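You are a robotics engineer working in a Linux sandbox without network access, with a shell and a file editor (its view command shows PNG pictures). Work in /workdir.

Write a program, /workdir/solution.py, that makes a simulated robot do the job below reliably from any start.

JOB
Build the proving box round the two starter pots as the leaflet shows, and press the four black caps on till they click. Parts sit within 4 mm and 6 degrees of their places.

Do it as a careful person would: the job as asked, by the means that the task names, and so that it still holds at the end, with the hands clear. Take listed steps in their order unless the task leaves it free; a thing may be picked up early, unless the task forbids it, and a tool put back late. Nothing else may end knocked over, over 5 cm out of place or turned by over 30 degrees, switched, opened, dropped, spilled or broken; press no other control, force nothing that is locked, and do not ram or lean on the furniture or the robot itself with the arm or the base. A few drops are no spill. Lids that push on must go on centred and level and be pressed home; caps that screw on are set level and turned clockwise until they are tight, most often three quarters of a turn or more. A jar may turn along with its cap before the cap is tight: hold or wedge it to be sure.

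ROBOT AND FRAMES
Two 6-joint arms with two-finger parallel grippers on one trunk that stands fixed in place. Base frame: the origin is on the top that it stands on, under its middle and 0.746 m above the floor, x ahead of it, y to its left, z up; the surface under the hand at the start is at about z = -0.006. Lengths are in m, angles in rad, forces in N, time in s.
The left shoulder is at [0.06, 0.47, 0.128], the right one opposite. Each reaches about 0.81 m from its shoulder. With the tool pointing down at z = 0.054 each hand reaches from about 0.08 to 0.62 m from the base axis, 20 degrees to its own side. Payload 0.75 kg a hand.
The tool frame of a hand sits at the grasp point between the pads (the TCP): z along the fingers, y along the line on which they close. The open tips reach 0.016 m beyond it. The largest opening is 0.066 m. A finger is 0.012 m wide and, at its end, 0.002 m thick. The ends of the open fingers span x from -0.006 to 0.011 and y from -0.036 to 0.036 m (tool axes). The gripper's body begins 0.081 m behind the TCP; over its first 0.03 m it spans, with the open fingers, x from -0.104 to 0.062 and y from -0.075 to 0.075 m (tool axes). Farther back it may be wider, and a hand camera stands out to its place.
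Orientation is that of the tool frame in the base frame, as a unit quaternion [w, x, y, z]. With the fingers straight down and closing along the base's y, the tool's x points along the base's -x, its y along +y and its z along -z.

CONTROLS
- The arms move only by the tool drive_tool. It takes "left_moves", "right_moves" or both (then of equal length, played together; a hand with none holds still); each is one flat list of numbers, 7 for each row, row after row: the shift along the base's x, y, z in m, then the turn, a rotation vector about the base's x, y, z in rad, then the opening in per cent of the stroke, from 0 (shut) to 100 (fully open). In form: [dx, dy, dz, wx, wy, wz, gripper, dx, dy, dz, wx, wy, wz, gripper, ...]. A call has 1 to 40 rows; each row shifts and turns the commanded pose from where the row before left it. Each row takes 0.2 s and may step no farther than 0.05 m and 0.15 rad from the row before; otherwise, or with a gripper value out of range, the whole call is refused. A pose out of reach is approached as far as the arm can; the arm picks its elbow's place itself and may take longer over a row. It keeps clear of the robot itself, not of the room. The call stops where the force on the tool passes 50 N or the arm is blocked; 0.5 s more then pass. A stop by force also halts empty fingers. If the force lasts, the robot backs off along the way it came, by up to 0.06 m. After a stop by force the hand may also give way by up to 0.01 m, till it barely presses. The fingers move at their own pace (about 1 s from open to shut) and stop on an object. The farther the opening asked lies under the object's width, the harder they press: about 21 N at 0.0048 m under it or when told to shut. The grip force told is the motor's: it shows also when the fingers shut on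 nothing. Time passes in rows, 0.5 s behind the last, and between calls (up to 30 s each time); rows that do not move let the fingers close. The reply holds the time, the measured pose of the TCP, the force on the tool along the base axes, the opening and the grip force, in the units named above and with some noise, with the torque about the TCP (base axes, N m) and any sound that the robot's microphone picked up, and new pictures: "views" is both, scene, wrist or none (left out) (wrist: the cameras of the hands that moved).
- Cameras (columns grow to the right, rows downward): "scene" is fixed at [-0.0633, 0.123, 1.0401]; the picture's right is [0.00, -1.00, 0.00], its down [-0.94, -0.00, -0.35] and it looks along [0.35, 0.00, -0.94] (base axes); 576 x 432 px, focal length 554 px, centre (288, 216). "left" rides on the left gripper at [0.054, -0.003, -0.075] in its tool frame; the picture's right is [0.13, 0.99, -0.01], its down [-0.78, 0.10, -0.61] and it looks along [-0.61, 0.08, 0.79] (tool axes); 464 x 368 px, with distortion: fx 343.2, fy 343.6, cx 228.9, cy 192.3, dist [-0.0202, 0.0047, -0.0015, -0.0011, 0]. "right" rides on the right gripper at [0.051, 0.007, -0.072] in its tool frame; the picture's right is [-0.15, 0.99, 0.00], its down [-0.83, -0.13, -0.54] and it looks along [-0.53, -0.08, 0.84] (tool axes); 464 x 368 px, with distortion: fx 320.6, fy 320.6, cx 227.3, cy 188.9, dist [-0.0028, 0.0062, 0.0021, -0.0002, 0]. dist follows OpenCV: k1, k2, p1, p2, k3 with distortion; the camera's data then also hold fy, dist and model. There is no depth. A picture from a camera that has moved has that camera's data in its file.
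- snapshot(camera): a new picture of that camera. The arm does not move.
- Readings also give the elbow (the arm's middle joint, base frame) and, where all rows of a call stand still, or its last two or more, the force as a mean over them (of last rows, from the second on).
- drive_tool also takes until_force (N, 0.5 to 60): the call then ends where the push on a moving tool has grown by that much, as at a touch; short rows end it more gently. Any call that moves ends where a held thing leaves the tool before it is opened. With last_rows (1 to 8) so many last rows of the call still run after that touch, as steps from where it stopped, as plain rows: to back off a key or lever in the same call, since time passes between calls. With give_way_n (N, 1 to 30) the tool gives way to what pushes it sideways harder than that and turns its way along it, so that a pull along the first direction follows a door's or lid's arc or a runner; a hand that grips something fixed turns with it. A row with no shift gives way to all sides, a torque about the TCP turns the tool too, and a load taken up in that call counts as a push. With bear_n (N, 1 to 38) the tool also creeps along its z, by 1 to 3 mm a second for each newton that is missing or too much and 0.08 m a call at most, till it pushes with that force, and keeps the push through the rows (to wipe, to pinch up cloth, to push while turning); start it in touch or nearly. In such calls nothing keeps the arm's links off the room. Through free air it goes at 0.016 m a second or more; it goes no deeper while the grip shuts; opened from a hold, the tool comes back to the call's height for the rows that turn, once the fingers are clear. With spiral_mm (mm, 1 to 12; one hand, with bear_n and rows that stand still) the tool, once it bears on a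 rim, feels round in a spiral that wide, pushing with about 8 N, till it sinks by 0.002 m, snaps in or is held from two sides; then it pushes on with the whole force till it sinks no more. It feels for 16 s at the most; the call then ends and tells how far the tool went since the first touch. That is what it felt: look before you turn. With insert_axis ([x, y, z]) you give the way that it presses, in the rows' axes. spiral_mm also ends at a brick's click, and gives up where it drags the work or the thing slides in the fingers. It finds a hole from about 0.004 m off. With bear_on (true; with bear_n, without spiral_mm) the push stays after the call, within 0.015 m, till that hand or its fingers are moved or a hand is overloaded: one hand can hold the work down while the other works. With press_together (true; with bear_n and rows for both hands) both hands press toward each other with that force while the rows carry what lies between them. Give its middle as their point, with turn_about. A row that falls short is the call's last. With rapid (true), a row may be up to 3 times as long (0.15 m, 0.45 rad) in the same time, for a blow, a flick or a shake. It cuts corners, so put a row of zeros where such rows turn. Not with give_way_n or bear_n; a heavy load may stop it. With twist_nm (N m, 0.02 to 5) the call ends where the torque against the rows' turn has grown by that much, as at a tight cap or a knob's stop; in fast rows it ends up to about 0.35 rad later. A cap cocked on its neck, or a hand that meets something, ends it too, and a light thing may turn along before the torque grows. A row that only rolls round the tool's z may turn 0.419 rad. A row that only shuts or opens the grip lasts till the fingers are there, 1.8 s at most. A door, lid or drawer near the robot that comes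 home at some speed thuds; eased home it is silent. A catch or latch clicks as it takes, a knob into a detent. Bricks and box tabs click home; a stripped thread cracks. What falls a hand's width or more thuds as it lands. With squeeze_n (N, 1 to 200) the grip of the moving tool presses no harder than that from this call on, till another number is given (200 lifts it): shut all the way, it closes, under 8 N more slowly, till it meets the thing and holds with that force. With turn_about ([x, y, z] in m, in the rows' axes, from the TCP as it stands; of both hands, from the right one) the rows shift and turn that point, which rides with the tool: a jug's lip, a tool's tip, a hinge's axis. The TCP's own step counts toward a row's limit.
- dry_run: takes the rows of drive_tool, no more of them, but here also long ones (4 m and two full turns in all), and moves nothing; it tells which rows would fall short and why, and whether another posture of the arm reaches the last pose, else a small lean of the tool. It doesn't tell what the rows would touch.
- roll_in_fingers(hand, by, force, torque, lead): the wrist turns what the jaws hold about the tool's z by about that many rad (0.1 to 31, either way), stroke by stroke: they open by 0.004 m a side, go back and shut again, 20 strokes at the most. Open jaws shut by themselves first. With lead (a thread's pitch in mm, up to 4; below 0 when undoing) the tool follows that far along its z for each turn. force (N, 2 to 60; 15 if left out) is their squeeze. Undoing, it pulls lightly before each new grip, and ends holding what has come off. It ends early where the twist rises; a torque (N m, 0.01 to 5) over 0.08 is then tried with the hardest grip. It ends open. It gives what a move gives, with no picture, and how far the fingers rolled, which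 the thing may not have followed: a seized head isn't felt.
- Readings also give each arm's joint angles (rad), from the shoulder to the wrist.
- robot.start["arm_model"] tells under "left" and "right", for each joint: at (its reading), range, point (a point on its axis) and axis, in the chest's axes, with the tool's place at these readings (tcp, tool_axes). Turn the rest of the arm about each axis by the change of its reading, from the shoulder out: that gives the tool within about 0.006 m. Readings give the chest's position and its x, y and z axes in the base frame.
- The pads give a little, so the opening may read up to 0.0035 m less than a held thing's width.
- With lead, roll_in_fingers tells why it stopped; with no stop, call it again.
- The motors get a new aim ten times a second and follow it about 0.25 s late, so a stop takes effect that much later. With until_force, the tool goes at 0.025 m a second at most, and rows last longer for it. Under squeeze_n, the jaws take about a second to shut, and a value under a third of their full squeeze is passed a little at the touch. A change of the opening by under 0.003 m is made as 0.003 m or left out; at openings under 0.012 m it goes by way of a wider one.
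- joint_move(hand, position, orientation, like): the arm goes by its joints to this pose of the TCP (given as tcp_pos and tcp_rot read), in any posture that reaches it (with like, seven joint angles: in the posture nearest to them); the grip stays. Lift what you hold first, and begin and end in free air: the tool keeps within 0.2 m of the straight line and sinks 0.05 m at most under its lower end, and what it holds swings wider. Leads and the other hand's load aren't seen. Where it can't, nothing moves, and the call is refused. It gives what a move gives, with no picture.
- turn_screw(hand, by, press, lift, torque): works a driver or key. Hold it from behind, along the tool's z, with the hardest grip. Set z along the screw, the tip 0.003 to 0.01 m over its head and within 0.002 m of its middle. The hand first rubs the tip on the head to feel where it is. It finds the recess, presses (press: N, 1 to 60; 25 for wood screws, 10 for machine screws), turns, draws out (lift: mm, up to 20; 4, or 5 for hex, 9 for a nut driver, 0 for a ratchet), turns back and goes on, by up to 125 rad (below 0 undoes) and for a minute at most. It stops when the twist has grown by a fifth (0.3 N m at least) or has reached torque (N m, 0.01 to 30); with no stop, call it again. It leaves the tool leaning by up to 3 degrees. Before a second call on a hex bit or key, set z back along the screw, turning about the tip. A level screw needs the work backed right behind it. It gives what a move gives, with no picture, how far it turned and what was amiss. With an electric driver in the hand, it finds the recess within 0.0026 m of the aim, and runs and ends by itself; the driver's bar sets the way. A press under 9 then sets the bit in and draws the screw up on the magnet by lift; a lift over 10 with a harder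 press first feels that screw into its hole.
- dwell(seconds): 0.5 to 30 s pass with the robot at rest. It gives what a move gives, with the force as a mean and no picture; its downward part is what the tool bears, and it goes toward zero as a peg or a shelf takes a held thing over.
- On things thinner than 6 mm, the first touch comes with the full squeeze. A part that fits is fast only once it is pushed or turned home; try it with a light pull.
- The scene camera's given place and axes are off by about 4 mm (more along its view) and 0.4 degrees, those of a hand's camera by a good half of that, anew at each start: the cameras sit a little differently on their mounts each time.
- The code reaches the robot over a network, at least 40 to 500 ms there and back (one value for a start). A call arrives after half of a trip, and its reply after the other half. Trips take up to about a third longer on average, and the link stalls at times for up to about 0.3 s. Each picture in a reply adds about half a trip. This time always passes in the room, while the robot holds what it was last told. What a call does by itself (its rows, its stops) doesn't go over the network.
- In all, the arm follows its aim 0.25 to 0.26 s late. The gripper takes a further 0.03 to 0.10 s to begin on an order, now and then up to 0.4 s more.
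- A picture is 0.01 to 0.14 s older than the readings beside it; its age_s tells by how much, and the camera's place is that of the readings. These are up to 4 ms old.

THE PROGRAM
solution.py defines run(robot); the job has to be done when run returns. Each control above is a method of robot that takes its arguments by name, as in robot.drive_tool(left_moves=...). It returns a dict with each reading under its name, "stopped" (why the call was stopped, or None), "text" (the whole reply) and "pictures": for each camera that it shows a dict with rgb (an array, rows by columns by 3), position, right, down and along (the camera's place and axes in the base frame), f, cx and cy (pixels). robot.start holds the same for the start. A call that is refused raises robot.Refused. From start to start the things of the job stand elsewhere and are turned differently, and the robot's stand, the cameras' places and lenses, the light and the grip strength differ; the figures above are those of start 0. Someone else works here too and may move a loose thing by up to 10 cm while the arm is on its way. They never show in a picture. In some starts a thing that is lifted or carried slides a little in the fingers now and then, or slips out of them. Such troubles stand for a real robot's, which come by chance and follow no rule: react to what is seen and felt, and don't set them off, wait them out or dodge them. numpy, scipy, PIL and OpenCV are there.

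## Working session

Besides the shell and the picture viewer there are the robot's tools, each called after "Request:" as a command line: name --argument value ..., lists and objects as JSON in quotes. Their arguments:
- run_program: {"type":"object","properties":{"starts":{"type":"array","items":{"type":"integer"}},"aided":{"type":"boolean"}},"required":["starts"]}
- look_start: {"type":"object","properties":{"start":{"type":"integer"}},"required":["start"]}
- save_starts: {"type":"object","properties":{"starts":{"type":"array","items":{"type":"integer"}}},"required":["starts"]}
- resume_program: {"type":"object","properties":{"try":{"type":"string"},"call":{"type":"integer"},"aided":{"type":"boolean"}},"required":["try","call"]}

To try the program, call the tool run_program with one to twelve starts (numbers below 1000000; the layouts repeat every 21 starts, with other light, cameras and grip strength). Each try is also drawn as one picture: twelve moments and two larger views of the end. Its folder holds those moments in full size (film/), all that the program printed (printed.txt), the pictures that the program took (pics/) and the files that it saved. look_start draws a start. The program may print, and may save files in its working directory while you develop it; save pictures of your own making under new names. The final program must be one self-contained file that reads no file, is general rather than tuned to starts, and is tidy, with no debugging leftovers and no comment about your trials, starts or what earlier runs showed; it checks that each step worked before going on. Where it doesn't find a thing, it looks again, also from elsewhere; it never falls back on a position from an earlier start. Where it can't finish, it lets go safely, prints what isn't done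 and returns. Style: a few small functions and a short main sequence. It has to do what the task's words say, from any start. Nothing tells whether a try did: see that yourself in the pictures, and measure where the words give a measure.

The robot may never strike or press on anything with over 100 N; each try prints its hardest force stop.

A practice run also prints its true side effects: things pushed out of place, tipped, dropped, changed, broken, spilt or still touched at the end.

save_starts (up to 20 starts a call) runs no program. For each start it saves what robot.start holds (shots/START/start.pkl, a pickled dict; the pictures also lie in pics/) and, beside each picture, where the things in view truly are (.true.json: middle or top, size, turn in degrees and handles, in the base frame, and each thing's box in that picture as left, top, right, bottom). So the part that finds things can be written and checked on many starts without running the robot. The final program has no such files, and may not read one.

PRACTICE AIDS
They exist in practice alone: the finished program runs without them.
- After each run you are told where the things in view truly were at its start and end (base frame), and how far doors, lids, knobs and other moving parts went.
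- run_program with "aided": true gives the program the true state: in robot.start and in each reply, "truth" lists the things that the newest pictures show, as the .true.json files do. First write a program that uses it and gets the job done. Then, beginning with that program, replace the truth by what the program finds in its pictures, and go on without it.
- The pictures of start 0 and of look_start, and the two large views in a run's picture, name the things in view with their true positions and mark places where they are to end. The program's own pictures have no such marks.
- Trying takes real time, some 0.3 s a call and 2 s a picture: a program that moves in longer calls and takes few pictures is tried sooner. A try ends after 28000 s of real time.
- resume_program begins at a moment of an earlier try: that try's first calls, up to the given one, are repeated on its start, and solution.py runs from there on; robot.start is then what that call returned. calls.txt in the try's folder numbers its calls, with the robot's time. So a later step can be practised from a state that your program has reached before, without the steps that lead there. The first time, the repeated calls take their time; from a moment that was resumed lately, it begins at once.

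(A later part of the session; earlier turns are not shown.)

```bash
cd /workdir && cat src/d_vision.py src/e_arm.py
```

```text
# ---------------------------------------------------------------- pictures

OPPONENTS = np.array([[1 / 3, 1 / 3, 1 / 3], [1, -1, 0], [0, 1, -1]], np.float32)
PEAKS = 6


def camera_pose(picture):
    left, _, right = np.linalg.svd(np.c_[picture["right"], picture["down"], picture["along"]])
    return frame(picture["position"], left @ right)


class View(Body):
    """A picture of a hand's camera without its lens distortion, and where it was taken."""

    def __init__(self, arm, slack, picture):
        super().__init__(arm.world, [arm.posture, slack, arm.mount])
        self.focal = np.array([picture["f"], picture.get("fy", picture["f"])])
        self.centre = np.array([picture["cx"], picture["cy"]]) - 0.5
        self.size = np.array(picture["rgb"].shape[1::-1])
        lens = np.r_[np.c_[np.diag(self.focal), self.centre], [EZ]]
        maps = cv2.initUndistortRectifyMap(lens, np.array(picture.get("dist", np.zeros(5)), float), None, lens,
                                           self.size.tolist(), cv2.CV_32FC1)
        self.rgb = cv2.remap(picture["rgb"], *maps, cv2.INTER_CUBIC, borderMode=cv2.BORDER_REPLICATE)
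        self.arm, self.fingers = arm, arm.fingers_at(arm.posture, slack)
        self.robot = self.fingers + [body for other in arm.world.arms if other is not arm for body in other.limbs]
        smooth = colours_of(self.rgb)[::3]
        self.grain = np.median(abs(smooth[:, 2:] - smooth[:, :-2]), axis=(0, 1)) * 0.75 + 0.001

    def colours(self):
        """The picture in log opponent colours, with the black fingers as the standard."""
        colours = colours_of(self.rgb)
        return colours + np.float32((-1.6, 0.03, -0.02) - np.median(colours[self.covered(self.fingers)][::9], axis=0))

    def covered(self, bodies, border=1):
        """The pixels that these bodies take up."""
        mask, toward = np.zeros(self.rgb.shape[:2], np.uint8), inverse(self.pose)[2]
        for body in bodies:
            for item in body.shape.pieces:
                corners = apply(body.pose, item.corners * body.scale)
                if (corners @ toward[:3] + toward[3]).min() > 5 * MM:
                    cv2.fillConvexPoly(mask, cv2.convexHull(np.rint(self.project(corners)).astype(np.int32)), 1)
        return cv2.dilate(mask, np.ones((border, border), np.uint8)) > 0

    def project(self, points):
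        local = apply(inverse(self.pose), points)
        return local[..., :2] / np.maximum(local[..., 2:], 1e-4) * self.focal + self.centre

    def rays(self, pixels):
        return unit(np.c_[(pixels - self.centre) / self.focal, np.ones(len(pixels))]) @ self.pose[:3, :3].T

    def shows(self, pixels, border=3):
        return ((pixels > border) & (pixels < self.size - 1 - border)).all(-1)

    def sample(self, pixels):
        grid = pixels.reshape(len(pixels), -1, 2).astype(np.float32)
        values = cv2.remap(np.float32(self.rgb), grid, None, cv2.INTER_LINEAR, borderMode=cv2.BORDER_REPLICATE)
        return values.reshape(*pixels.shape[:-1], 3)

    def scenery(self, body=None):
        """All that can hide something in this view; body comes first."""
        others = [other for other in self.world.bodies + self.robot if other is not body and other.shape is not PANE]
        return [item.frozen() for item in ([body] if body else []) + others]


def colours_of(rgb):
    return np.log(cv2.GaussianBlur(np.float32(rgb), (0, 0), 1.1) + 10) @ OPPONENTS.T


def shaded(material, normal):
    """The colour of a material on a face that looks this way."""
    return COLOURS[material] + 0.45 * (np.maximum(normal[..., 2:], 0) - 1) * EX


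def subset(record, chosen):
    return SimpleNamespace(**{name: values[chosen] for name, values in vars(record).items()})


def joined(records):
    return SimpleNamespace(**{name: np.concatenate([vars(item)[name] for item in records])
                              for name in vars(records[0])})


# ---------------------------------------------------------------- fitting edges

def facing_edges(view, body):
    """The points on the body's outline and creases that lie in the picture."""
    shape, pose = body.shape, body.pose
    index = shape.contour(apply(inverse(pose), view.pose[:3, 3]) / body.scale)
    points = apply(pose, shape.points[index] * body.scale)
    pixels = view.project(points)
    strides = view.project(points + shape.strides[index] @ pose[:3, :3].T * 0.01) - pixels
    edges = SimpleNamespace(index=index, points=points, pixels=pixels, length=100 * norm(strides, axis=1),
                            along=unit(strides), across=unit(strides[:, ::-1] * (-1, 1)))
    return subset(edges, view.shows(pixels) & (edges.length > 0.5))


def visible_edges(view, body):
    """The edge points that nothing hides, with the change of colour to be expected across them."""
    edges, eye = facing_edges(view, body), view.pose[:3, 3]
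    count = len(edges.index)
    rays = view.rays(np.vstack([edges.pixels - 1.2 * edges.across, edges.pixels + 1.2 * edges.across]))
    hit = cast(view.scenery(body) if count else [], eye, rays)
    toward = np.tile(edges.points - eye, (2, 1))
    beyond = np.minimum(hit.reach, 9)[:, None] * rays - toward
    own = (hit.solid == 0) & (hit.piece == np.tile(body.shape.owner[body.shape.faces[edges.index, 0]], 2))
    level = abs((beyond * hit.normal).sum(1)) < 0.3 * MM
    clear = own | level | ((beyond * hit.normal).sum(1) < 0) & ((beyond * rays).sum(1) > -3 * MM) | (hit.solid < 0)
    material, normal = hit.material.reshape(2, count), hit.normal.reshape(2, count, 3)
    alike = material[0] == material[1]
    flush = alike & level.reshape(2, count).all(0) & ((normal[0] * normal[1]).sum(1) > 0.8)
    colour = shaded(material, normal)
    edges.change, edges.doubt = colour[1] - colour[0], np.hypot(*COLOUR_SPREADS[material])
    edges.weight = np.minimum(edges.length / 5, 1) * np.where(alike, 0.4, 1)
    edges.stretch = np.clip(edges.length, 3, 9)
    if body.shape is PANE:
        inward = np.diff(own.reshape(2, count).astype(float), axis=0).T
        edges.change, edges.doubt = inward * (-0.2, -0.09, -0.02), np.tile((0.15, 0.05, 0.15), (count, 1))
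        edges.stretch[:] = 18
        flush |= alike
    return subset(edges, own.reshape(2, count).any(0) & clear.reshape(2, count).all(0) & ~flush)


def find_peaks(view, edges, reach):
    """Adds the places and strengths of the picture's likeliest edges across each model point."""
    steps = np.arange(-reach - 3, reach + 3.1, 0.5)
    sideways = np.linspace(-0.5, 0.5, 1 + int(max(edges.stretch.max(), 9) / 2)) * edges.stretch[:, None]
    pixels = (edges.pixels[:, None, None] + steps[:, None, None] * edges.across[:, None, None]
              + sideways[:, None, :, None] * edges.along[:, None, None])
    profile = cv2.GaussianBlur(view.sample(pixels).mean(2), (9, 1), 1.4)
    slope = (profile[:, 2:] - profile[:, :-2])[:, 4:-4]
    level = cv2.blur(profile, (25, 1))[:, 5:-5] + 10
    size = norm(slope @ OPPONENTS.T / view.grain, axis=2)
    before, here, after = size[:, :-2], size[:, 1:-1], size[:, 2:]
    places = steps[6:-6] + 0.25 * (after - before) / np.maximum(2 * here - before - after, 1e-6)
    change = (slope / level)[:, 1:-1] @ OPPONENTS.T
    power = ((change / view.grain) ** 2).sum(2) * np.maximum(edges.stretch[:, None] / 9, 1)
    probe = change / edges.doubt[:, None] ** 2
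    agreement = (probe * edges.change[:, None]).sum(2) / (norm(probe * edges.doubt[:, None], axis=2) + 1e-9)
    strength = (0.7 * power ** 2 / (power ** 2 + 200) + 0.3 * power / (power + 200)) * np.minimum(2 * ndtr(agreement), 1)
    strength *= (here > before) & (here >= after)
    best = np.argsort(-strength, axis=1)[:, :PEAKS + int(reach / 5)]
    edges.strengths = np.take_along_axis(strength, best, 1).astype(np.float32)
    edges.places = np.clip(np.take_along_axis(places, best, 1), -99, 99).astype(np.float32)


def pixel_rates(view, body, edges):
    """How far each edge point moves across its edge with each number of the state."""
    pose = view.pose
    local = apply(inverse(pose), edges.points)
    gains = edges.across * view.focal / local[:, 2:]
    gains = np.c_[gains, -(gains * local[:, :2]).sum(1) / local[:, 2]] @ pose[:3, :3].T
    rates = np.hstack([gains, np.cross(edges.points, gains)]) @ (body.motion() - view.motion())
    if body.sized:
        rates[:, body.world.size.slot] += (gains * (edges.points - body.pose[:3, 3])).sum(1, keepdims=True) / body.scale
    return rates, norm(gains, axis=1)


def expected_edges(views, bodies, modes):
    """The visible edge points of each body in each view, and what they would tell about the modes."""
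    for view, body in itertools.product(views, bodies):
        edges = visible_edges(view, body)
        if len(edges.index):
            rates, pixels_per_metre = pixel_rates(view, body, edges)
            lines = body.shape.lines[edges.index]
            shared = np.maximum(np.bincount(lines, edges.weight)[lines], 3)
            bias = 0.25 ** 2 + (0.15 * MM * pixels_per_metre) ** 2
            edges.rates, edges.precision = rates @ modes, edges.weight / (0.4 ** 2 + 0.5 * shared * bias)
            yield view, edges


def measure(views, bodies, modes, reach=None):
    """The expected edge points, each with the picture's edges near it."""
    pairs = list(expected_edges(views, bodies, modes))
    if not pairs:
        return None
    if reach is None:
        reach = int(np.clip(3 * max(np.quantile(norm(edges.rates, axis=1), 0.9) for _, edges in pairs), 4, 60))
    for view, edges in pairs:
        find_peaks(view, edges, reach)
    return joined([edges for _, edges in pairs])


def matches(edges, shifts, width):
    """For shifted edge points: how well they meet the picture's edges, and where those are."""
    pulls = edges.strengths * np.exp(-0.5 * np.minimum(((edges.places - shifts[..., None].astype(np.float32))
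                                                        / width) ** 2, 50))
    sharp = pulls * pulls + 1e-12
    return pulls.max(-1), (sharp * edges.places).sum(-1) / sharp.sum(-1)


def settle(edges, guesses, origin, widths, weight):
    """Moves each guess to the best fit nearby; also gives the fits' precision matrices."""
    for width in widths:
        quality, goals = matches(edges, (guesses - origin) @ edges.rates.T, width)
        weighted = (weight * quality / (quality + 0.15))[:, None] * edges.rates.T / max(width, 1) ** 2
        precisions = np.eye(len(origin)) + weighted @ edges.rates
        guesses = np.linalg.solve(precisions, weighted @ (goals + edges.rates @ origin)[..., None])[..., 0]
    return guesses, precisions


def best_guess(edges):
    """Searches all that the filter holds possible for the best fit."""
    count = edges.rates.shape[1]
    blur = np.quantile(norm(edges.rates, axis=1), 0.9)
    share = min(1, 350 / len(edges.index))
    edges = subset(edges, RANDOM.random(len(edges.index)) < share)
    width = np.clip(blur / 4, 1, 3.5)
    guesses = RANDOM.standard_normal((int(np.clip(40 * blur ** 2, 100, 6000)), count))
    guesses *= RANDOM.uniform(0.3, 1.3, (len(guesses), 1))
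    table = matches(edges, np.arange(-64, 65)[:, None] * np.ones(len(edges.index)), width)[0]
    cells = np.clip(guesses @ edges.rates.T + 64.5, 0, 128).astype(int)
    scores = table[cells, np.arange(len(edges.index))] @ edges.weight
    guesses = np.vstack([np.zeros(count), guesses[np.argsort(-scores)[:int(np.clip(5 * blur, 6, 40))]]])
    guesses = settle(edges, guesses, np.zeros(count), np.geomspace(width + 0.5, 0.9, 7), edges.weight)[0]
    scores = matches(edges, guesses @ edges.rates.T, 0.9)[0] @ edges.weight / share - 0.5 * (guesses ** 2).sum(1)
    return guesses[scores.argmax()]


def free_modes(views, bodies):
    """The independent ways, each of one standard deviation, in which the state can change these views."""
    world = bodies[0].world
    motions = [item.motion() for item in [*views, *bodies]]
    rows = np.vstack([world.size.rows() * 0.1] + [motion - motions[0] for motion in motions[1:]])
    values, vectors = np.linalg.eigh(rows @ world.covariance @ rows.T)
    keep = values >= min(1e-9, values[-1])
    return world.covariance @ rows.T @ vectors[:, keep] / np.sqrt(values[keep])


def fit(views, bodies, needed=0.45):
    """Fits the bodies to the views and updates the filter if enough of their edges are found."""
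    world = bodies[0].world
    memory, modes = world.remember(), free_modes(views, bodies)
    result = SimpleNamespace(good=False, support=0.0, amount=0.0, surprise=0.0)
    edges = measure(views, bodies, modes)
    if edges is None or edges.weight.sum() < 4:
        return result
    guess, origin = best_guess(edges), np.zeros(modes.shape[1])
    for _ in range(3):
        if abs(edges.rates @ (guess - origin)).max() > 1.5:
            world.recall(memory, modes @ guess)
            edges, origin = measure(views, bodies, modes, 5), guess
        if edges is None:
            world.recall(memory)
            return result
        (guess,), (precision,) = settle(edges, guess[None], origin, (1.3, 1.0, 0.8), edges.precision)
    result.amount, result.surprise = edges.weight.sum(), norm(guess)
    result.support = matches(edges, edges.rates @ (guess - origin), 1.0)[0] @ edges.weight / result.amount
    result.good = result.support >= needed and result.amount >= 4
    world.recall(memory, modes @ guess if result.good else None)
    if result.good:
        world.covariance -= modes @ (np.eye(len(guess)) - np.linalg.inv(precision)) @ modes.T
    return result


# ---------------------------------------------------------------- the arms

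SLACK = np.array([0.3 * MM] * 3 + [0.0015] * 3)
PLAY = np.array([5.2, 4.6, 4.5, 3, 3, 5]) / 1000
JUMP = np.array([4, 6, 5.5, 6, 7, 8]) / 1000
STIFFNESS = np.array([43, 265, 227, 78, 37, 10.4])
LOWEST = np.array([-2.0, -1.2, 0.5, -2.0, 0.25, -2.95])
HIGHEST = np.array([2.0, 1.17, 2.7, 2.0, 2.12, 2.95])
STROKE, ALOFT = 0.066, 0.33
PINCH, TIP = np.array([[3, 0, 10], [3, 0, 17]]) * MM


class ArmModel:
    """Where an arm, its fingers and its camera truly are."""

    def __init__(self, world, name, start):
        self.world, self.name = world, name
        model = start["arm_model"][name]
        self.shoulder = np.add(model["point"][1], (0, 0, start["chest position"][2]))
        sign = np.sign(model["axis"][0][2])
        self.signs = np.array([sign, 1, 1, sign, 1, sign])
        self.errors = Numbers(world, np.zeros(12), [0.015, 0.015, 0.025, 0.04, 0.03, 0.03] + [0.003] * 3 + [0.01] * 3)
        self.posture = Posture(self.shoulder, self.errors, self.readings(start))
        self.slack = Link(world, spread=SLACK)
        self.hand = Body(world, [self, self.slack])
        mount = inverse(tool_pose(self.shoulder, self.posture.readings)) @ camera_pose(start["pictures"][name])
        self.mount = Link(world, mount, [2 * MM, 2 * MM, 3 * MM] + [0.005] * 3)
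        self.read(start)
        world.arms.append(self)

    def extend(self, pose, motion):
        return self.posture.extend(pose, motion)

    def readings(self, reply):
        """The joint angles, refined by the tool's position, which is told more finely."""
        angles = np.delete(reply[self.name + "_joint angles"], 2) * self.signs
        position = tool_pose(self.shoulder, angles)[:3, 3]
        rates = jacobian(self.shoulder, angles, position)[:3]
        return angles + rates.T @ np.linalg.solve(rates @ rates.T + 0.01 * np.eye(3),
                                                  reply[self.name + "_tcp_pos"] - position)

    def read(self, reply):
        readings = self.readings(reply)
        kept = math.exp(-norm(readings - self.posture.readings) / 0.5)
        self.world.covariance[self.slack.slot] *= kept
        self.world.covariance[:, self.slack.slot] *= kept
        self.slack.value = stepped(frame(), kept * difference(self.slack.value, frame()))
        self.slack.loosen(SLACK * math.sqrt(1 - kept ** 2))
        self.posture = Posture(self.shoulder, self.errors, readings)
        self.gap = reply[self.name + "_finger_gap"]
        frames = joint_frames(self.shoulder, self.posture.angles)
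        self.limbs = [Body(self.world, [Offset(frames[joint])], shape) for joint, shape in LIMBS.items()]
        self.limbs += self.fingers_at(self.posture, self.slack)

    def fingers_at(self, *chain):
        return [Body(self.world, [*chain, Offset(frame(side * self.gap / 2 * EY))], shape)
                for side, shape in FINGERS.items()]

    def as_read(self, angles):
        readings = angles + self.posture.readings - self.posture.angles
        return readings + angles - Posture(self.shoulder, self.errors, readings).angles

    def solve(self, pose):
        """The true joint angles for a pose of the tool, or None where it is out of comfortable reach."""
        angles = joint_angles(self.shoulder, pose)
        return angles if angles is not None and (LOWEST < angles).all() and (angles < HIGHEST).all() else None

    def view_of(self, picture, lasting=False):
        """The picture as a view. A lasting view stays valid when the arm has moved on."""
        slack = self.slack
        if lasting:
            slack = Link(self.world, self.slack.value)
            slack.derive(self.slack.rows())
        self.view = View(self, slack, picture)
        return self.view


class Arm(ArmModel):
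    """Drives an arm whose joints sag, trail their aims, and move in small jumps."""

    def __init__(self, robot, world, name):
        super().__init__(world, name, robot.start)
        self.robot, self.held, self.opening = robot, None, STROKE
        self.aim = tool_pose(self.shoulder, self.aim_for(self.posture.readings))
        self.view_of(robot.start["pictures"][name])
        self.sounds, self.intent = "", []
        self.home = self.solve(frame((0.3, 0.95 * self.shoulder[1], ALOFT), DOWN))

    @property
    def other(self):
        return next(arm for arm in self.world.arms if arm is not self)

    def aim_for(self, readings, ways=0):
        """The aim under which joints that go these ways (-1 to 1) come to rest at these readings."""
        torques = gravity_torques(self.shoulder, readings)
        return readings + (PLAY + 0.0008 * abs(torques)) * ways - 0.0026 * torques

    def look(self, lasting=False):
        return self.view_of(self.send([], views="wrist")["pictures"][self.name], lasting)

    def send(self, aims, **options):
        """Leads the aim through these joint angles, a row or more for each."""
        rows, percent = [], 100 * self.opening / STROKE
        for pose in (tool_pose(self.shoulder, angles) for angles in aims):
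            step = difference(pose, self.aim)
            count = 1 + int(max(norm(step[:3]) / 0.049, norm(step[3:]) / 0.149))
            rows += [[*(step / count).tolist(), percent]] * count
            self.aim = pose
        rows.append([0, 0, 0, 0, 0, 0, percent])
        for first in range(0, len(rows), 40):
            reply = self.robot.drive_tool(**{self.name + "_moves": sum(rows[first:first + 40], [])}, **options)
            self.sounds += reply["text"]
            for arm in self.world.arms:
                arm.read(reply)
            if reply["stopped"] or "out of reach" in reply["text"]:
                self.aim = tool_pose(self.shoulder, self.aim_for(self.posture.readings))
                raise Trouble(f"the {self.name} arm was stopped: {reply['stopped'] or 'out of reach'}")
        return reply

    def follow(self, path, free=True):
        """Goes through true joint angles. In free air, where the joints end tells where the aim truly is."""
        before = last = self.posture.readings
        ways, aims = np.zeros(6), []
        for goal in map(self.as_read, path):
            ways, last = np.clip(ways + (goal - last) / 0.0015, -1, 1), goal
            aims.append(self.aim_for(goal, ways))
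        self.send(aims)
        if free:
            now = self.posture.readings
            possible = np.clip(aims[-1], self.aim_for(now, -1.3), self.aim_for(now, 1.3))
            likely = np.where((abs(ways) > 0.9) & (abs(now - before) > 0.001), self.aim_for(now, ways), possible)
            self.aim = tool_pose(self.shoulder, aims[-1] + np.clip(0.4 * (likely - aims[-1]), -0.02, 0.02))

    def glide(self, goal, pace=12 * MM, free=True):
        """Moves the hand along a straight line, slowing down at the end."""
        start, unslack = self.hand.pose, inverse(self.slack.value)
        step = difference(goal, start)
        length = max(norm(step[:3]), 0.15 * norm(step[3:]))
        path = [joint_angles(self.shoulder, stepped(start, share * step) @ unslack) for share in eased(length / pace)]
        if any(angles is None for angles in path):
            raise Trouble("out of reach")
        self.follow(path, free)

    def settle_at(self, goal, point, tolerances, height=0.0, tries=4):
        """Corrects the hand till a point of it is where a dip by height would bring it to goal."""
        for _ in range(tries):
            pose, angles = self.hand.pose @ frame(point), self.posture.angles
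            rates, weights = jacobian(self.shoulder, angles, pose[:3, 3]), np.eye(6)
            weights[:, 2] = -rates[:, 1] / rates[2, 1]
            error = (weights @ difference(goal @ frame(point), pose) - (0, 0, height, 0, 0, 0)) / tolerances
            if norm(error) < 1:
                break
            self.follow([angles + surest_step(weights @ rates / tolerances[:, None], error)])

    def dip(self, depth, point):
        """Lowers a point of the hand by the shoulder alone, so that the other joints stay put."""
        angles = self.posture.angles
        step = -depth / jacobian(self.shoulder, angles, apply(self.hand.pose, point))[2, 1] * np.eye(6)[1]
        self.follow([angles + share * step for share in eased(depth / (5 * MM))], free=False)

    def bear(self, *forces):
        """Lets the fingertips push straight down with these forces, one after the other."""
        rates = jacobian(self.shoulder, self.posture.angles, apply(self.hand.pose, TIP))[2]
        return self.send([self.aim_for(self.posture.readings) - force * rates / STIFFNESS for force in forces])

    def open_to(self, opening):
        self.opening = min(opening, STROKE)
        self.send([])


def surest_step(rates, error):
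    """The step that mends an error best, given that each joint that moves adds an error of its own."""
    choices = []
    for used in list(itertools.product((0, 1), repeat=6))[1:]:
        step = np.linalg.solve((rates * used).T @ (rates * used) + 100 * np.eye(6), error @ rates * used)
        scatter = used * (0.002 ** 2 + 0.5 * np.maximum(JUMP - abs(step), 0) ** 2)
        choices.append((norm(rates @ step - error) ** 2 + (rates ** 2 @ scatter).sum(), step))
    return min(choices, key=lambda choice: choice[0])[1]


def eased(rows):
    """Shares of a way that takes so many rows at full pace, with a soft start and end."""
    count = 1 + int(1.5 * rows + min(2 * rows, 1.5))
    return (1 - np.cos(np.pi * np.arange(1, count + 1) / count)) / 2
```

```bash
cd /workdir && cat src/f_plan.py src/h_parts.py src/i_moves.py src/j_handle.py
```

```text
# ---------------------------------------------------------------- finding ways and viewpoints

def arm_cloud(arm, angles, gap):
    """Points all over an arm in some posture, and the room that each of them should have."""
    frames = joint_frames(arm.shoulder, angles)
    fingers = np.vstack([shape.cloud + side * gap / 2 * EY for side, shape in FINGERS.items()])
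    limbs = np.vstack([apply(frames[joint], shape.cloud) for joint, shape in LIMBS.items()])
    wanted = np.r_[4 * MM - 0.1 * fingers[:, 2], np.minimum(0.11 * norm(limbs - frames[6][:3, 3], axis=1), 30 * MM)]
    return np.vstack([apply(frames[6], fingers), limbs]), wanted


class Room:
    """All that an arm and what it holds must keep off."""

    def __init__(self, arm, ignore=None):
        world, other = arm.world, arm.other
        postures = [other.home] if ignore else [other.posture.angles, *other.intent]
        clouds = [body.cloud() for body in world.bodies if body not in (ignore, arm.held)]
        self.arm, self.floor = arm, world.table.pose[2, 3]
        self.things = cKDTree(np.vstack(clouds + [-EZ]), balanced_tree=False)
        self.other = cKDTree(np.vstack([arm_cloud(other, angles, other.gap)[0] for angles in postures]))
        self.load = np.zeros((0, 3)) if ignore or not arm.held else apply(inverse(arm.hand.pose), arm.held.cloud()[::3])

    def crowding(self, angles, gap, extra=0.0):
        """0 where the arm has all the room it wants, 1 where it touches something. Clutter may be a mere guess."""
        points, wanted = arm_cloud(self.arm, angles, gap)
        points = np.vstack([points, apply(tool_pose(self.arm.shoulder, angles), self.load)])
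        wanted = np.r_[wanted, np.full(len(self.load), 5 * MM)] + extra
        room = np.minimum.reduce([self.things.query(points, distance_upper_bound=0.035 + extra)[0] - MM,
                                  self.other.query(points, distance_upper_bound=0.06 + extra)[0] - 0.025,
                                  0.7 * (points[:, 2] - self.floor) + 2 * MM])
        off_clutter = map_coordinates(self.arm.world.room, (points - CELLS[0, 0, 0]).T / CELL, order=1, mode="nearest")
        intrusion = np.maximum(1 - off_clutter / wanted, 0).sum()
        return max(1 - (room / wanted).min(), 0.7 * intrusion / (intrusion + 3))


def joint_path(arm, corners):
    """Rows that lead through these postures."""
    corners = np.array(corners)
    lengths = [max(norm(step[:3] * (0.5, 0.45, 0.35)) / 0.045, norm(difference(*poses)[3:]) / 0.13, abs(step).max() / 0.2)
               for step, poses in zip(np.diff(corners, axis=0),
                                      itertools.pairwise(tool_pose(arm.shoulder, angles) for angles in corners))]
    marks = np.r_[0, np.cumsum(lengths)] + 1e-9 * np.arange(len(corners))
    return np.array([np.interp(eased(marks[-1]) * marks[-1], marks, column) for column in corners.T]).T


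def lifted(arm, angles, height, inward):
    """The posture with the wrist higher up and nearer to the shoulder."""
    pose = raised(tool_pose(arm.shoulder, angles), height)
    for pull in np.arange(inward, inward + 0.2, 0.02):
        above = joint_angles(arm.shoulder, frame(-pull * rot(EZ * angles[0])[:, 0]) @ pose)
        if above is not None and above[2] > LOWEST[2]:
            above[3:] += np.round((angles - above)[3:] / (2 * np.pi)) * 2 * np.pi
            return np.clip(above, LOWEST, HIGHEST)
    return angles


def path_crowding(room, path, limit):
    places = np.array([tool_pose(room.arm.shoulder, angles)[:3, 3] for angles in path])
    from_ends = np.minimum(norm(places - places[0], axis=1), norm(places - places[-1], axis=1))
    worst = 0.0
    for angles, distance in zip(path, from_ends):
        if worst < limit and distance > 5 * MM:
            worst = max(worst, room.crowding(angles, max(room.arm.gap, room.arm.opening), min(0.3 * distance, 20 * MM)))
    return worst


def clear_way(arm, goal, tries):
    """The lowest clear way to a posture, or None."""
    room, start = Room(arm), arm.posture.angles
    rise = tool_pose(arm.shoulder, goal)[2, 3] - arm.hand.pose[2, 3]
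    best, least = None, 0.75
    for attempt in range(tries):
        height = min(0.03 * attempt, RANDOM.uniform(0.1, 0.25))
        inward = RANDOM.uniform(0, 0.15, 2) * (attempt > 4) * (RANDOM.random(2) < 0.6)
        over = [lifted(arm, start, max(height + min(rise, 0), 0) + max(rise, 0), inward[0]),
                lifted(arm, goal, max(height - max(rise, 0), 0) - min(rise, 0), inward[1])]
        path = joint_path(arm, [start, *over, goal])
        crowding = path_crowding(room, path, least)
        if crowding < least:
            best, least = path, crowding
        if least <= 0.015 * attempt:
            break
    return best


def reach_any(arm, goals):
    """Takes the empty hand to the first of a few postures to which there is a clear way."""
    arm.opening = STROKE
    for goal in itertools.islice(goals, 6):
        path = clear_way(arm, goal, 20)
        if path is not None:
            arm.follow(path)
            return True
    return False


def travel(arm, goal):
    path = None if goal is None else clear_way(arm, goal, 80)
    if path is None:
        raise Trouble(f"no clear way for the {arm.name} arm")
    arm.follow(path)


def park(arm):
    arm.intent = []
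    if abs(arm.home - arm.posture.angles).max() > 0.1:
        travel(arm, arm.home)


def viewpoints(arm, focus, distances, slopes, tries=600):
    """Clear postures from which the hand's camera has focus before it, beyond the fingertips."""
    room, sight = Room(arm), unit(np.array([-0.6, 0, 0.8]))
    for _ in range(tries):
        axes = (rot(EZ * RANDOM.uniform(0, 2 * np.pi)) @ rot(EY * RANDOM.uniform(*slopes) * DEG)
                @ rot(EZ * RANDOM.uniform(0, 2 * np.pi)) @ DOWN @ rot(EY * math.asin(0.6)))
        angles = arm.solve(frame(focus - axes @ (sight * RANDOM.uniform(*distances) + arm.mount.value[:3, 3]), axes))
        if angles is not None and abs(angles[3]) < 1.4 and room.crowding(angles, STROKE, 15 * MM) == 0:
            yield angles


def doubt(body, reference, view=None):
    """How far off the body's foot may lie against the reference, once the view has been used."""
    world, motion = body.world, body.motion() - reference.motion()
    rows = np.vstack([motion[:3] + np.cross(motion[3:].T, point).T for point in apply(body.pose, body.feet)])
    variance = np.einsum("ij,ij", rows @ world.covariance, rows)
    if view:
        bodies = [item for item in (body, reference) if item.shape]
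        modes = free_modes([view], bodies)
        precision = np.eye(modes.shape[1])
        for _, edges in expected_edges([view], bodies, modes):
            precision += edges.rates.T * edges.precision @ edges.rates
        rows = rows @ modes
        variance -= np.einsum("ij,ij", rows - rows @ np.linalg.inv(precision), rows)
    return math.sqrt(max(variance, 0) / len(body.feet))


def watch(arm, body, reference):
    """Takes the arm to where its camera tells most about the body's place against the reference."""
    def promise(angles):
        view, posture = copy.copy(arm.view), Posture(arm.shoulder, arm.errors, arm.as_read(angles))
        view.chain = [posture, arm.slack, arm.mount]
        view.robot = arm.fingers_at(posture) + arm.other.limbs
        return doubt(body, reference, view) * (1 + 0.03 * norm(angles - arm.posture.angles))

    focus = (body.middle + body.pose[:3, 3]) / 2
    return any(reach_any(arm, sorted(itertools.islice(viewpoints(arm, focus, distances, (15, 80)), 25), key=promise))
               for distances in ((0.17, 0.3), (0.3, 0.5)))


# ---------------------------------------------------------------- the parts and their seats

def grips(point, width, turns, lean):
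    """Ways to pinch a part at a point (mm): turned about its z, then leaning about the line of closing."""
    return [SimpleNamespace(point=np.array(point) * MM, width=width * MM,
                            axes=rot(EZ * angle * DEG) @ rot(EY * slant * DEG) @ DOWN)
            for angle in turns for slant in np.arange(-lean, lean + 1, 7.5)]


# How many turns about its z leave a part the same, how deep it goes into its seat and
# how exactly it must be held over it (mm), and its grips.
HANDLING = {
    BASE: (2, 0, 1, []),
    LEAFLET: (1, 0, 1, []),
    TUBE: (24, 0, 1, []),
    DISH: (2, 4, 1, grips((0, 0, 15), 52, [0], 60)),
    SHELF: (2, 4, 0.8, grips((0, 0, 39), 10, [90], 60) + grips((0, 0, 39), 44, [0], 60)),
    RYE: (1, 4, 1, grips((0, 0, 55), 52, range(0, 360, 15), 45)),
    WHEAT: (1, 4, 1, grips((0, 0, 55), 52, range(0, 360, 15), 45)),
    POST: (1, TENON, 0.6, grips((0, 0, 98), 20, range(0, 360, 90), 75)),
    PANEL: (2, POST_TOP - TENON, 0.8, grips((0, 0, 87), 4, [0], 60)),
    PANE: (2, POST_TOP - TENON, 0.8, grips((0, 0, 87), 4, [0], 60)),
    LID: (1, PIN_TOP - POST_TOP, 1, grips((0, -16, 20), 12, [0, 180], 60)),
    CAP: (24, PIN_TOP - POST_TOP - LID_TOP, 0.8, grips((0, 0, 11.5), 20, [0], 60)),
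    THERMOMETER: (24, 42, 0.8, grips((0, 0, 51), 32, [0], 60)),
}


class Part(Body):
    """A part of the kit."""

    def __init__(self, world, shape):
        super().__init__(world, [Link(world)], shape, sized=shape is not LEAFLET)
        count, entry, leeway, self.grips = HANDLING[shape]
        self.entry, self.seat = entry * MM * world.scale, None
        self.alike = [turn(EZ * 2 * np.pi * k / count) for k in range(count)]
        sole = shape.corners[shape.corners[:, 2] < shape.low[2] + 0.1 * MM].max(0)
        self.feet = np.array([(-1, -1, 0), (1, -1, 0), (1, 1, 0), (-1, 1, 0)]) * sole
        self.tolerances = np.array([leeway, leeway, 2.5, 25, 25, 50 if count > 2 else leeway / max(norm(sole), 0.02)]) * MM

    def hold(self, grip):
        """The pose of the tool in the part's frame."""
        return frame(grip.point * self.scale, grip.axes) @ frame(-PINCH)

    def relabel(self, twist):
        """Takes another frame on the part for its own."""
        link = self.chain[-1]
        link.value = link.value @ twist
        link.derive(adjoint(inverse(twist)) @ link.rows())


class Seat:
    """A place on the base (mm, degrees). It follows its guides: points on the parts in other seats."""

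    def __init__(self, base, name, shape, place, angle=0, guides=()):
        self.ground, self.name, self.shape, self.guides, self.part = base, name, shape, guides, None
        self.place, self.axes = np.array(place) * MM, rot(EZ * angle * DEG)

    @property
    def nominal(self):
        return self.ground.pose @ frame(self.place * self.ground.scale, self.axes)

    @property
    def pose(self):
        if not self.guides:
            return self.nominal
        meant = apply(self.ground.pose, [np.array(point) * MM * self.ground.scale for _, point in self.guides])
        found = np.array([apply(seat.part.pose @ inverse(seat.nominal), point)
                          for (seat, _), point in zip(self.guides, meant)])
        middle, levers = meant.mean(0), meant - meant.mean(0)
        twist = np.cross(levers, found - meant)[:, 2].sum() / ((levers ** 2).sum() + 1e-6)
        shift = (found - meant).mean(0) * (1, 1, 0)
        return frame(middle + shift, rot(EZ * twist)) @ frame(-middle) @ self.nominal


def leaflet(base):
    """The seats, in the order in which they are filled."""
    floor, eaves = BOARD + 1.1, BOARD + POST_TOP - TENON
    dish, shelf = Seat(base, "water dish", DISH, (0, 0, floor)), Seat(base, "pot shelf", SHELF, (0, 0, floor))
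    pots = [Seat(base, name, shape, (x, 0, floor + SHELF_TOP + 1), 0, [(shelf, (x, 0, floor + SHELF_TOP))])
            for name, shape, x in (("rye pot", RYE, -RING), ("wheat pot", WHEAT, RING))]
    posts = [Seat(base, f"post {k + 1}", POST, (*corner, BOARD - TENON), 90 * k) for k, corner in enumerate(CORNERS)]
    tops = [(post, (*corner, eaves)) for post, corner in zip(posts, CORNERS)]
    panels = [Seat(base, f"{name} end panel", PANEL, (side, 0, BOARD), 90,
                   [(post, (x, 0.85 * y, z)) for post, (x, y, z) in tops if x == side])
              for name, side in (("left", -85), ("right", 85))]
    panes = [Seat(base, f"{name} pane", PANE, (0, side, BOARD), 0,
                  [(post, (0.91 * x, y, z)) for post, (x, y, z) in tops if y == side])
             for name, side in (("back", 50), ("front", -50))]
    lid = Seat(base, "lid", LID, (0, 0, eaves), 0, tops)
    caps = [Seat(base, f"cap {k + 1}", CAP, (*corner, eaves + LID_TOP), 0, [(posts[k], (*corner, eaves + 15))])
            for k, corner in enumerate(CORNERS)]
    thermometer = Seat(base, "thermometer", THERMOMETER, (*VENT, eaves + LID_TOP - 42), 0, [(lid, (*VENT, eaves))])
    return [dish, shelf, *pots, *posts, *panels, *panes, lid, *caps, thermometer]


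# ---------------------------------------------------------------- choosing arms and grips

STANDOFF, LIFT, HOVER, SPARE, RELEASE = 0.05, 0.035, 0.015, 0.016, 0.007


def best_posture(room, poses, opening, lift):
    """Of some poses of the tool, the handiest one: its cost and its number."""
    arm, choices = room.arm, []
    for number, pose in enumerate(poses):
        angles = arm.solve(pose) if pose[2, 2] < -0.25 else None
        if angles is not None:
            postures = [angles, arm.solve(backed(pose, STANDOFF)), arm.solve(raised(pose, lift))]
            if all(item is not None and abs(item - angles).max() < 1 for item in postures):
                elbow, wrist = np.min(postures, axis=0)[[2, 4]]
                cost = 1 + pose[2, 2] + max(1.1 - elbow, 0) ** 2 + max(0.7 - wrist, 0) + 0.1 * angles[3] ** 2
                choices.append((cost + 0.01 * angles[5] ** 2, number, postures))
    best = (np.inf, 0)
    for cost, number, postures in sorted(choices):
        if cost < best[0]:
            crowding = max(room.crowding(angles, opening) for angles in postures[:2])
            if crowding < 0.8:
                best = min(best, (cost + 2 * crowding ** 2, number))
    return best


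def best_release(room, part, hold, goal, width, budget=np.inf):
    """The cost of bringing a part so held to goal, which way round, and how early it is let go.

    A part that slides deep into its seat may be let go a little early, to keep the hand off the box.
    """
    best = (np.inf, 0, 0)
    for early in np.arange(0, min(part.entry - 0.025, 0.03), 0.007) if part.entry > 0.03 else [0]:
        if 30 * early < min(budget, best[0]):
            poses = [raised(goal, early) @ alike @ hold for alike in part.alike]
            cost, number = best_posture(room, poses, width + RELEASE, part.entry + HOVER - early)
            best = min(best, (cost + 30 * early, number, early))
    return best


def plan_move(part, start, goal):
    """The arm and the grip that best bring the part from start to goal, or None."""
    best = SimpleNamespace(cost=np.inf)
    for room in [Room(arm, part) for arm in part.world.arms]:
        for grip in sorted(part.grips, key=lambda item: item.axes[2, 2]):
            holds, width = [alike @ part.hold(grip) for alike in part.alike], grip.width * part.scale
            if 2 + sum(min((pose @ hold)[2, 2] for hold in holds) for pose in (start, goal)) < best.cost:
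                cost, number = best_posture(room, [start @ hold for hold in holds], min(width + SPARE, STROKE), LIFT)
                if cost < best.cost:
                    cost += best_release(room, part, holds[0], goal, width, best.cost - cost)[0]
                if cost < best.cost:
                    best = SimpleNamespace(cost=cost, part=part, arm=room.arm, width=width, hold=holds[number])
    return best if best.cost < np.inf else None


def next_move(seats, parts):
    """Shares out the parts among the seats, and gives the seat, the part and the plan that are easiest now."""
    plans = [[plan_move(part, part.pose, seat.pose) for part in parts] for seat in seats]
    costs = np.array([[plan.cost if plan else 10 for plan in row] for row in plans])
    row, column = min(zip(*linear_sum_assignment(costs ** 2)), key=lambda pair: costs[pair])
    return seats[row], parts[column], plans[row][column]


# ---------------------------------------------------------------- handling parts

ROUGHLY, CLOSELY = np.array([[3, 3, 8, 60, 60, 60], [1.6, 1.6, 3, 50, 50, 50]]) * MM


def pinch_frame(arm):
    return arm.hand.pose @ frame(PINCH)


def track(views, body, shift, twist, about=None, widest=1):
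    """Fits a body that may have moved a little since it was last seen, or, failing that, more."""
    for factor in (1, 4, 12)[:widest]:
        memory = body.world.remember()
        body.loosen(factor * np.array(shift), factor * np.array(twist), about)
        if fit(views, [body], 0.3 if body.shape is PANE else 0.45).good:
            return True
        body.world.recall(memory)
    return False


def track_seat(views, seat):
    if seat.ground.shape:
        track(views, seat.ground, (0.1, 0.1, 0), (0, 0, 0.05), widest=3)
    for guide, _ in seat.guides:
        track(views, guide.part, (0.1, 0.1, 0.02), (0.05, 0.05, 0.3))


def track_held(views, arm):
    return track(views, arm.held, (0.4, 0.1, 0.4), (0.3, 0.7, 0.3), pinch_frame(arm), 3)


def pick(plan):
    arm, part = plan.arm, plan.part
    park(arm.other)
    arm.opening = STROKE
    travel(arm, arm.solve(backed(part.pose @ plan.hold, STANDOFF)))
    if not track([arm.look()], part, 0.3, 0.3, frame(part.middle), 2):
        raise Trouble("it is not where it was")
    goal = part.pose @ plan.hold
    arm.opening = min(plan.width + SPARE, STROKE)
    for pose, tolerances in ((backed(goal, 0.03), ROUGHLY), (goal, CLOSELY)):
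        arm.glide(pose)
        arm.settle_at(pose, PINCH, tolerances)
    miss = (apply(inverse(arm.hand.pose) @ goal, PINCH) - PINCH) * (1, 0, 1)
    arm.open_to(0)
    if not max(plan.width - 5 * MM, MM) < arm.gap < plan.width + 3 * MM:
        raise Trouble("the fingers missed it")
    part.put(arm.hand.pose @ frame(miss) @ inverse(plan.hold), arm.hand)
    part.loosen((1, 0.4, 1), (1.5, 2, 1.5), pinch_frame(arm))
    arm.held = part
    arm.glide(raised(goal, LIFT))
    track_held([arm.look()], arm)


def carry_to(arm, pose):
    """The pose of the tool that puts the held part at pose."""
    return pose @ inverse(arm.held.pose) @ arm.hand.pose


def bring_over(arm, seat):
    """Carries the held part over its seat, and gives the height at which it has to be let go."""
    part = arm.held
    cost, number, early = best_release(Room(arm, part), part, inverse(part.pose) @ arm.hand.pose, seat.pose, arm.gap)
    if cost == np.inf:
        raise Trouble("it sits badly in the fingers")
    part.relabel(inverse(part.alike[number]))
    travel(arm, arm.solve(carry_to(arm, raised(seat.pose, part.entry + HOVER))))
    down = carry_to(arm, raised(seat.pose, early))
    arm.intent = [arm.solve(down), arm.solve(backed(down, STANDOFF))]
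    return early


def height_over(part, seat):
    return part.pose[2, 3] - seat.pose[2, 3]


def enter(arm, seat, cameras):
    """Lines the held part up just above the mouth of its seat and dips it in."""
    part = arm.held
    arm.glide(carry_to(arm, raised(seat.pose, part.entry + 5 * MM)))
    views = [camera.look() for camera in cameras]
    track_seat(views, seat)
    track_held(views, arm)
    mouth, foot = carry_to(arm, raised(seat.pose, part.entry)), (inverse(arm.hand.pose) @ part.pose)[:3, 3]
    arm.settle_at(mouth, foot, part.tolerances, 4.5 * MM, 10)
    note("hover", arm, seat)
    arm.dip(height_over(part, seat) - part.entry + 8 * MM, foot)
    note("dipped", arm, seat)
    aside = norm(difference(part.pose, seat.pose)[:2])
    return height_over(part, seat) < max(part.entry - 3 * MM, 2 * MM) or part.entry < 5 * MM and aside < MM


def release(arm, ground):
    part, arm.held = arm.held, None
    part.attach(ground)
    arm.send([arm.aim_for(arm.posture.readings)])
    arm.open_to(arm.gap + RELEASE + 2 * MM)
    arm.glide(backed(arm.hand.pose, STANDOFF))


def push_home(arm, part, forces):
    """Bears on top of a part with the shut fingertips, harder and harder till it clicks."""
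    top = apply(part.pose, part.shape.high * EZ * part.scale)
    poses = [frame(top, grip.axes) @ frame(-TIP) for grip in grips((0, 0, 0), 0, range(0, 360, 30), 45)]
    cost, number = best_posture(Room(arm, part), poses, 0, HOVER)
    if cost == np.inf:
        raise Trouble("its top is out of reach")
    arm.opening = 0
    travel(arm, arm.solve(raised(poses[number], HOVER)))
    arm.glide(raised(poses[number], 5 * MM))
    arm.settle_at(poses[number], TIP, CLOSELY, 5 * MM)
    arm.dip(apply(arm.hand.pose, TIP)[2] - top[2] + 2 * MM, TIP)
    arm.sounds = ""
    for force in forces:
        r = arm.bear(0.8 * force, force, force)
        log('  bear', force, (apply(arm.hand.pose, TIP) - top) / MM, r.get(arm.name + '_mean force'), [l for l in r['text'].split('\n') if not l.startswith(('left', 'right', 'chest', 'time'))])
        if "click" in arm.sounds:
            break
    arm.bear(0.5 * force, 0)
    arm.glide(raised(poses[number], HOVER))
    return "click" in arm.sounds


def place(arm, seat):
    """Puts the held part into its seat, lets go, and looks whether it sits well."""
    part, early = arm.held, bring_over(arm, seat)
    cameras = [arm, arm.other] if watch(arm.other, part, seat.ground) else [arm]
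    if not any(enter(arm, seat, cameras) for _ in range(8)):
        raise Trouble("it does not go in")
    arm.glide(carry_to(arm, raised(seat.pose, early or -2 * MM)), 8 * MM, free=False)
    note("down", arm, seat)
    release(arm, seat.ground)
    views = [camera.look() for camera in cameras]
    track_seat(views, seat)
    fall = max(height_over(part, seat), 0)
    part.put(raised(seat.pose, fall / 3), seat.ground)
    return track(views, part, (1, 1, 1 + 0.4 * fall / MM), 1, widest=2)
```

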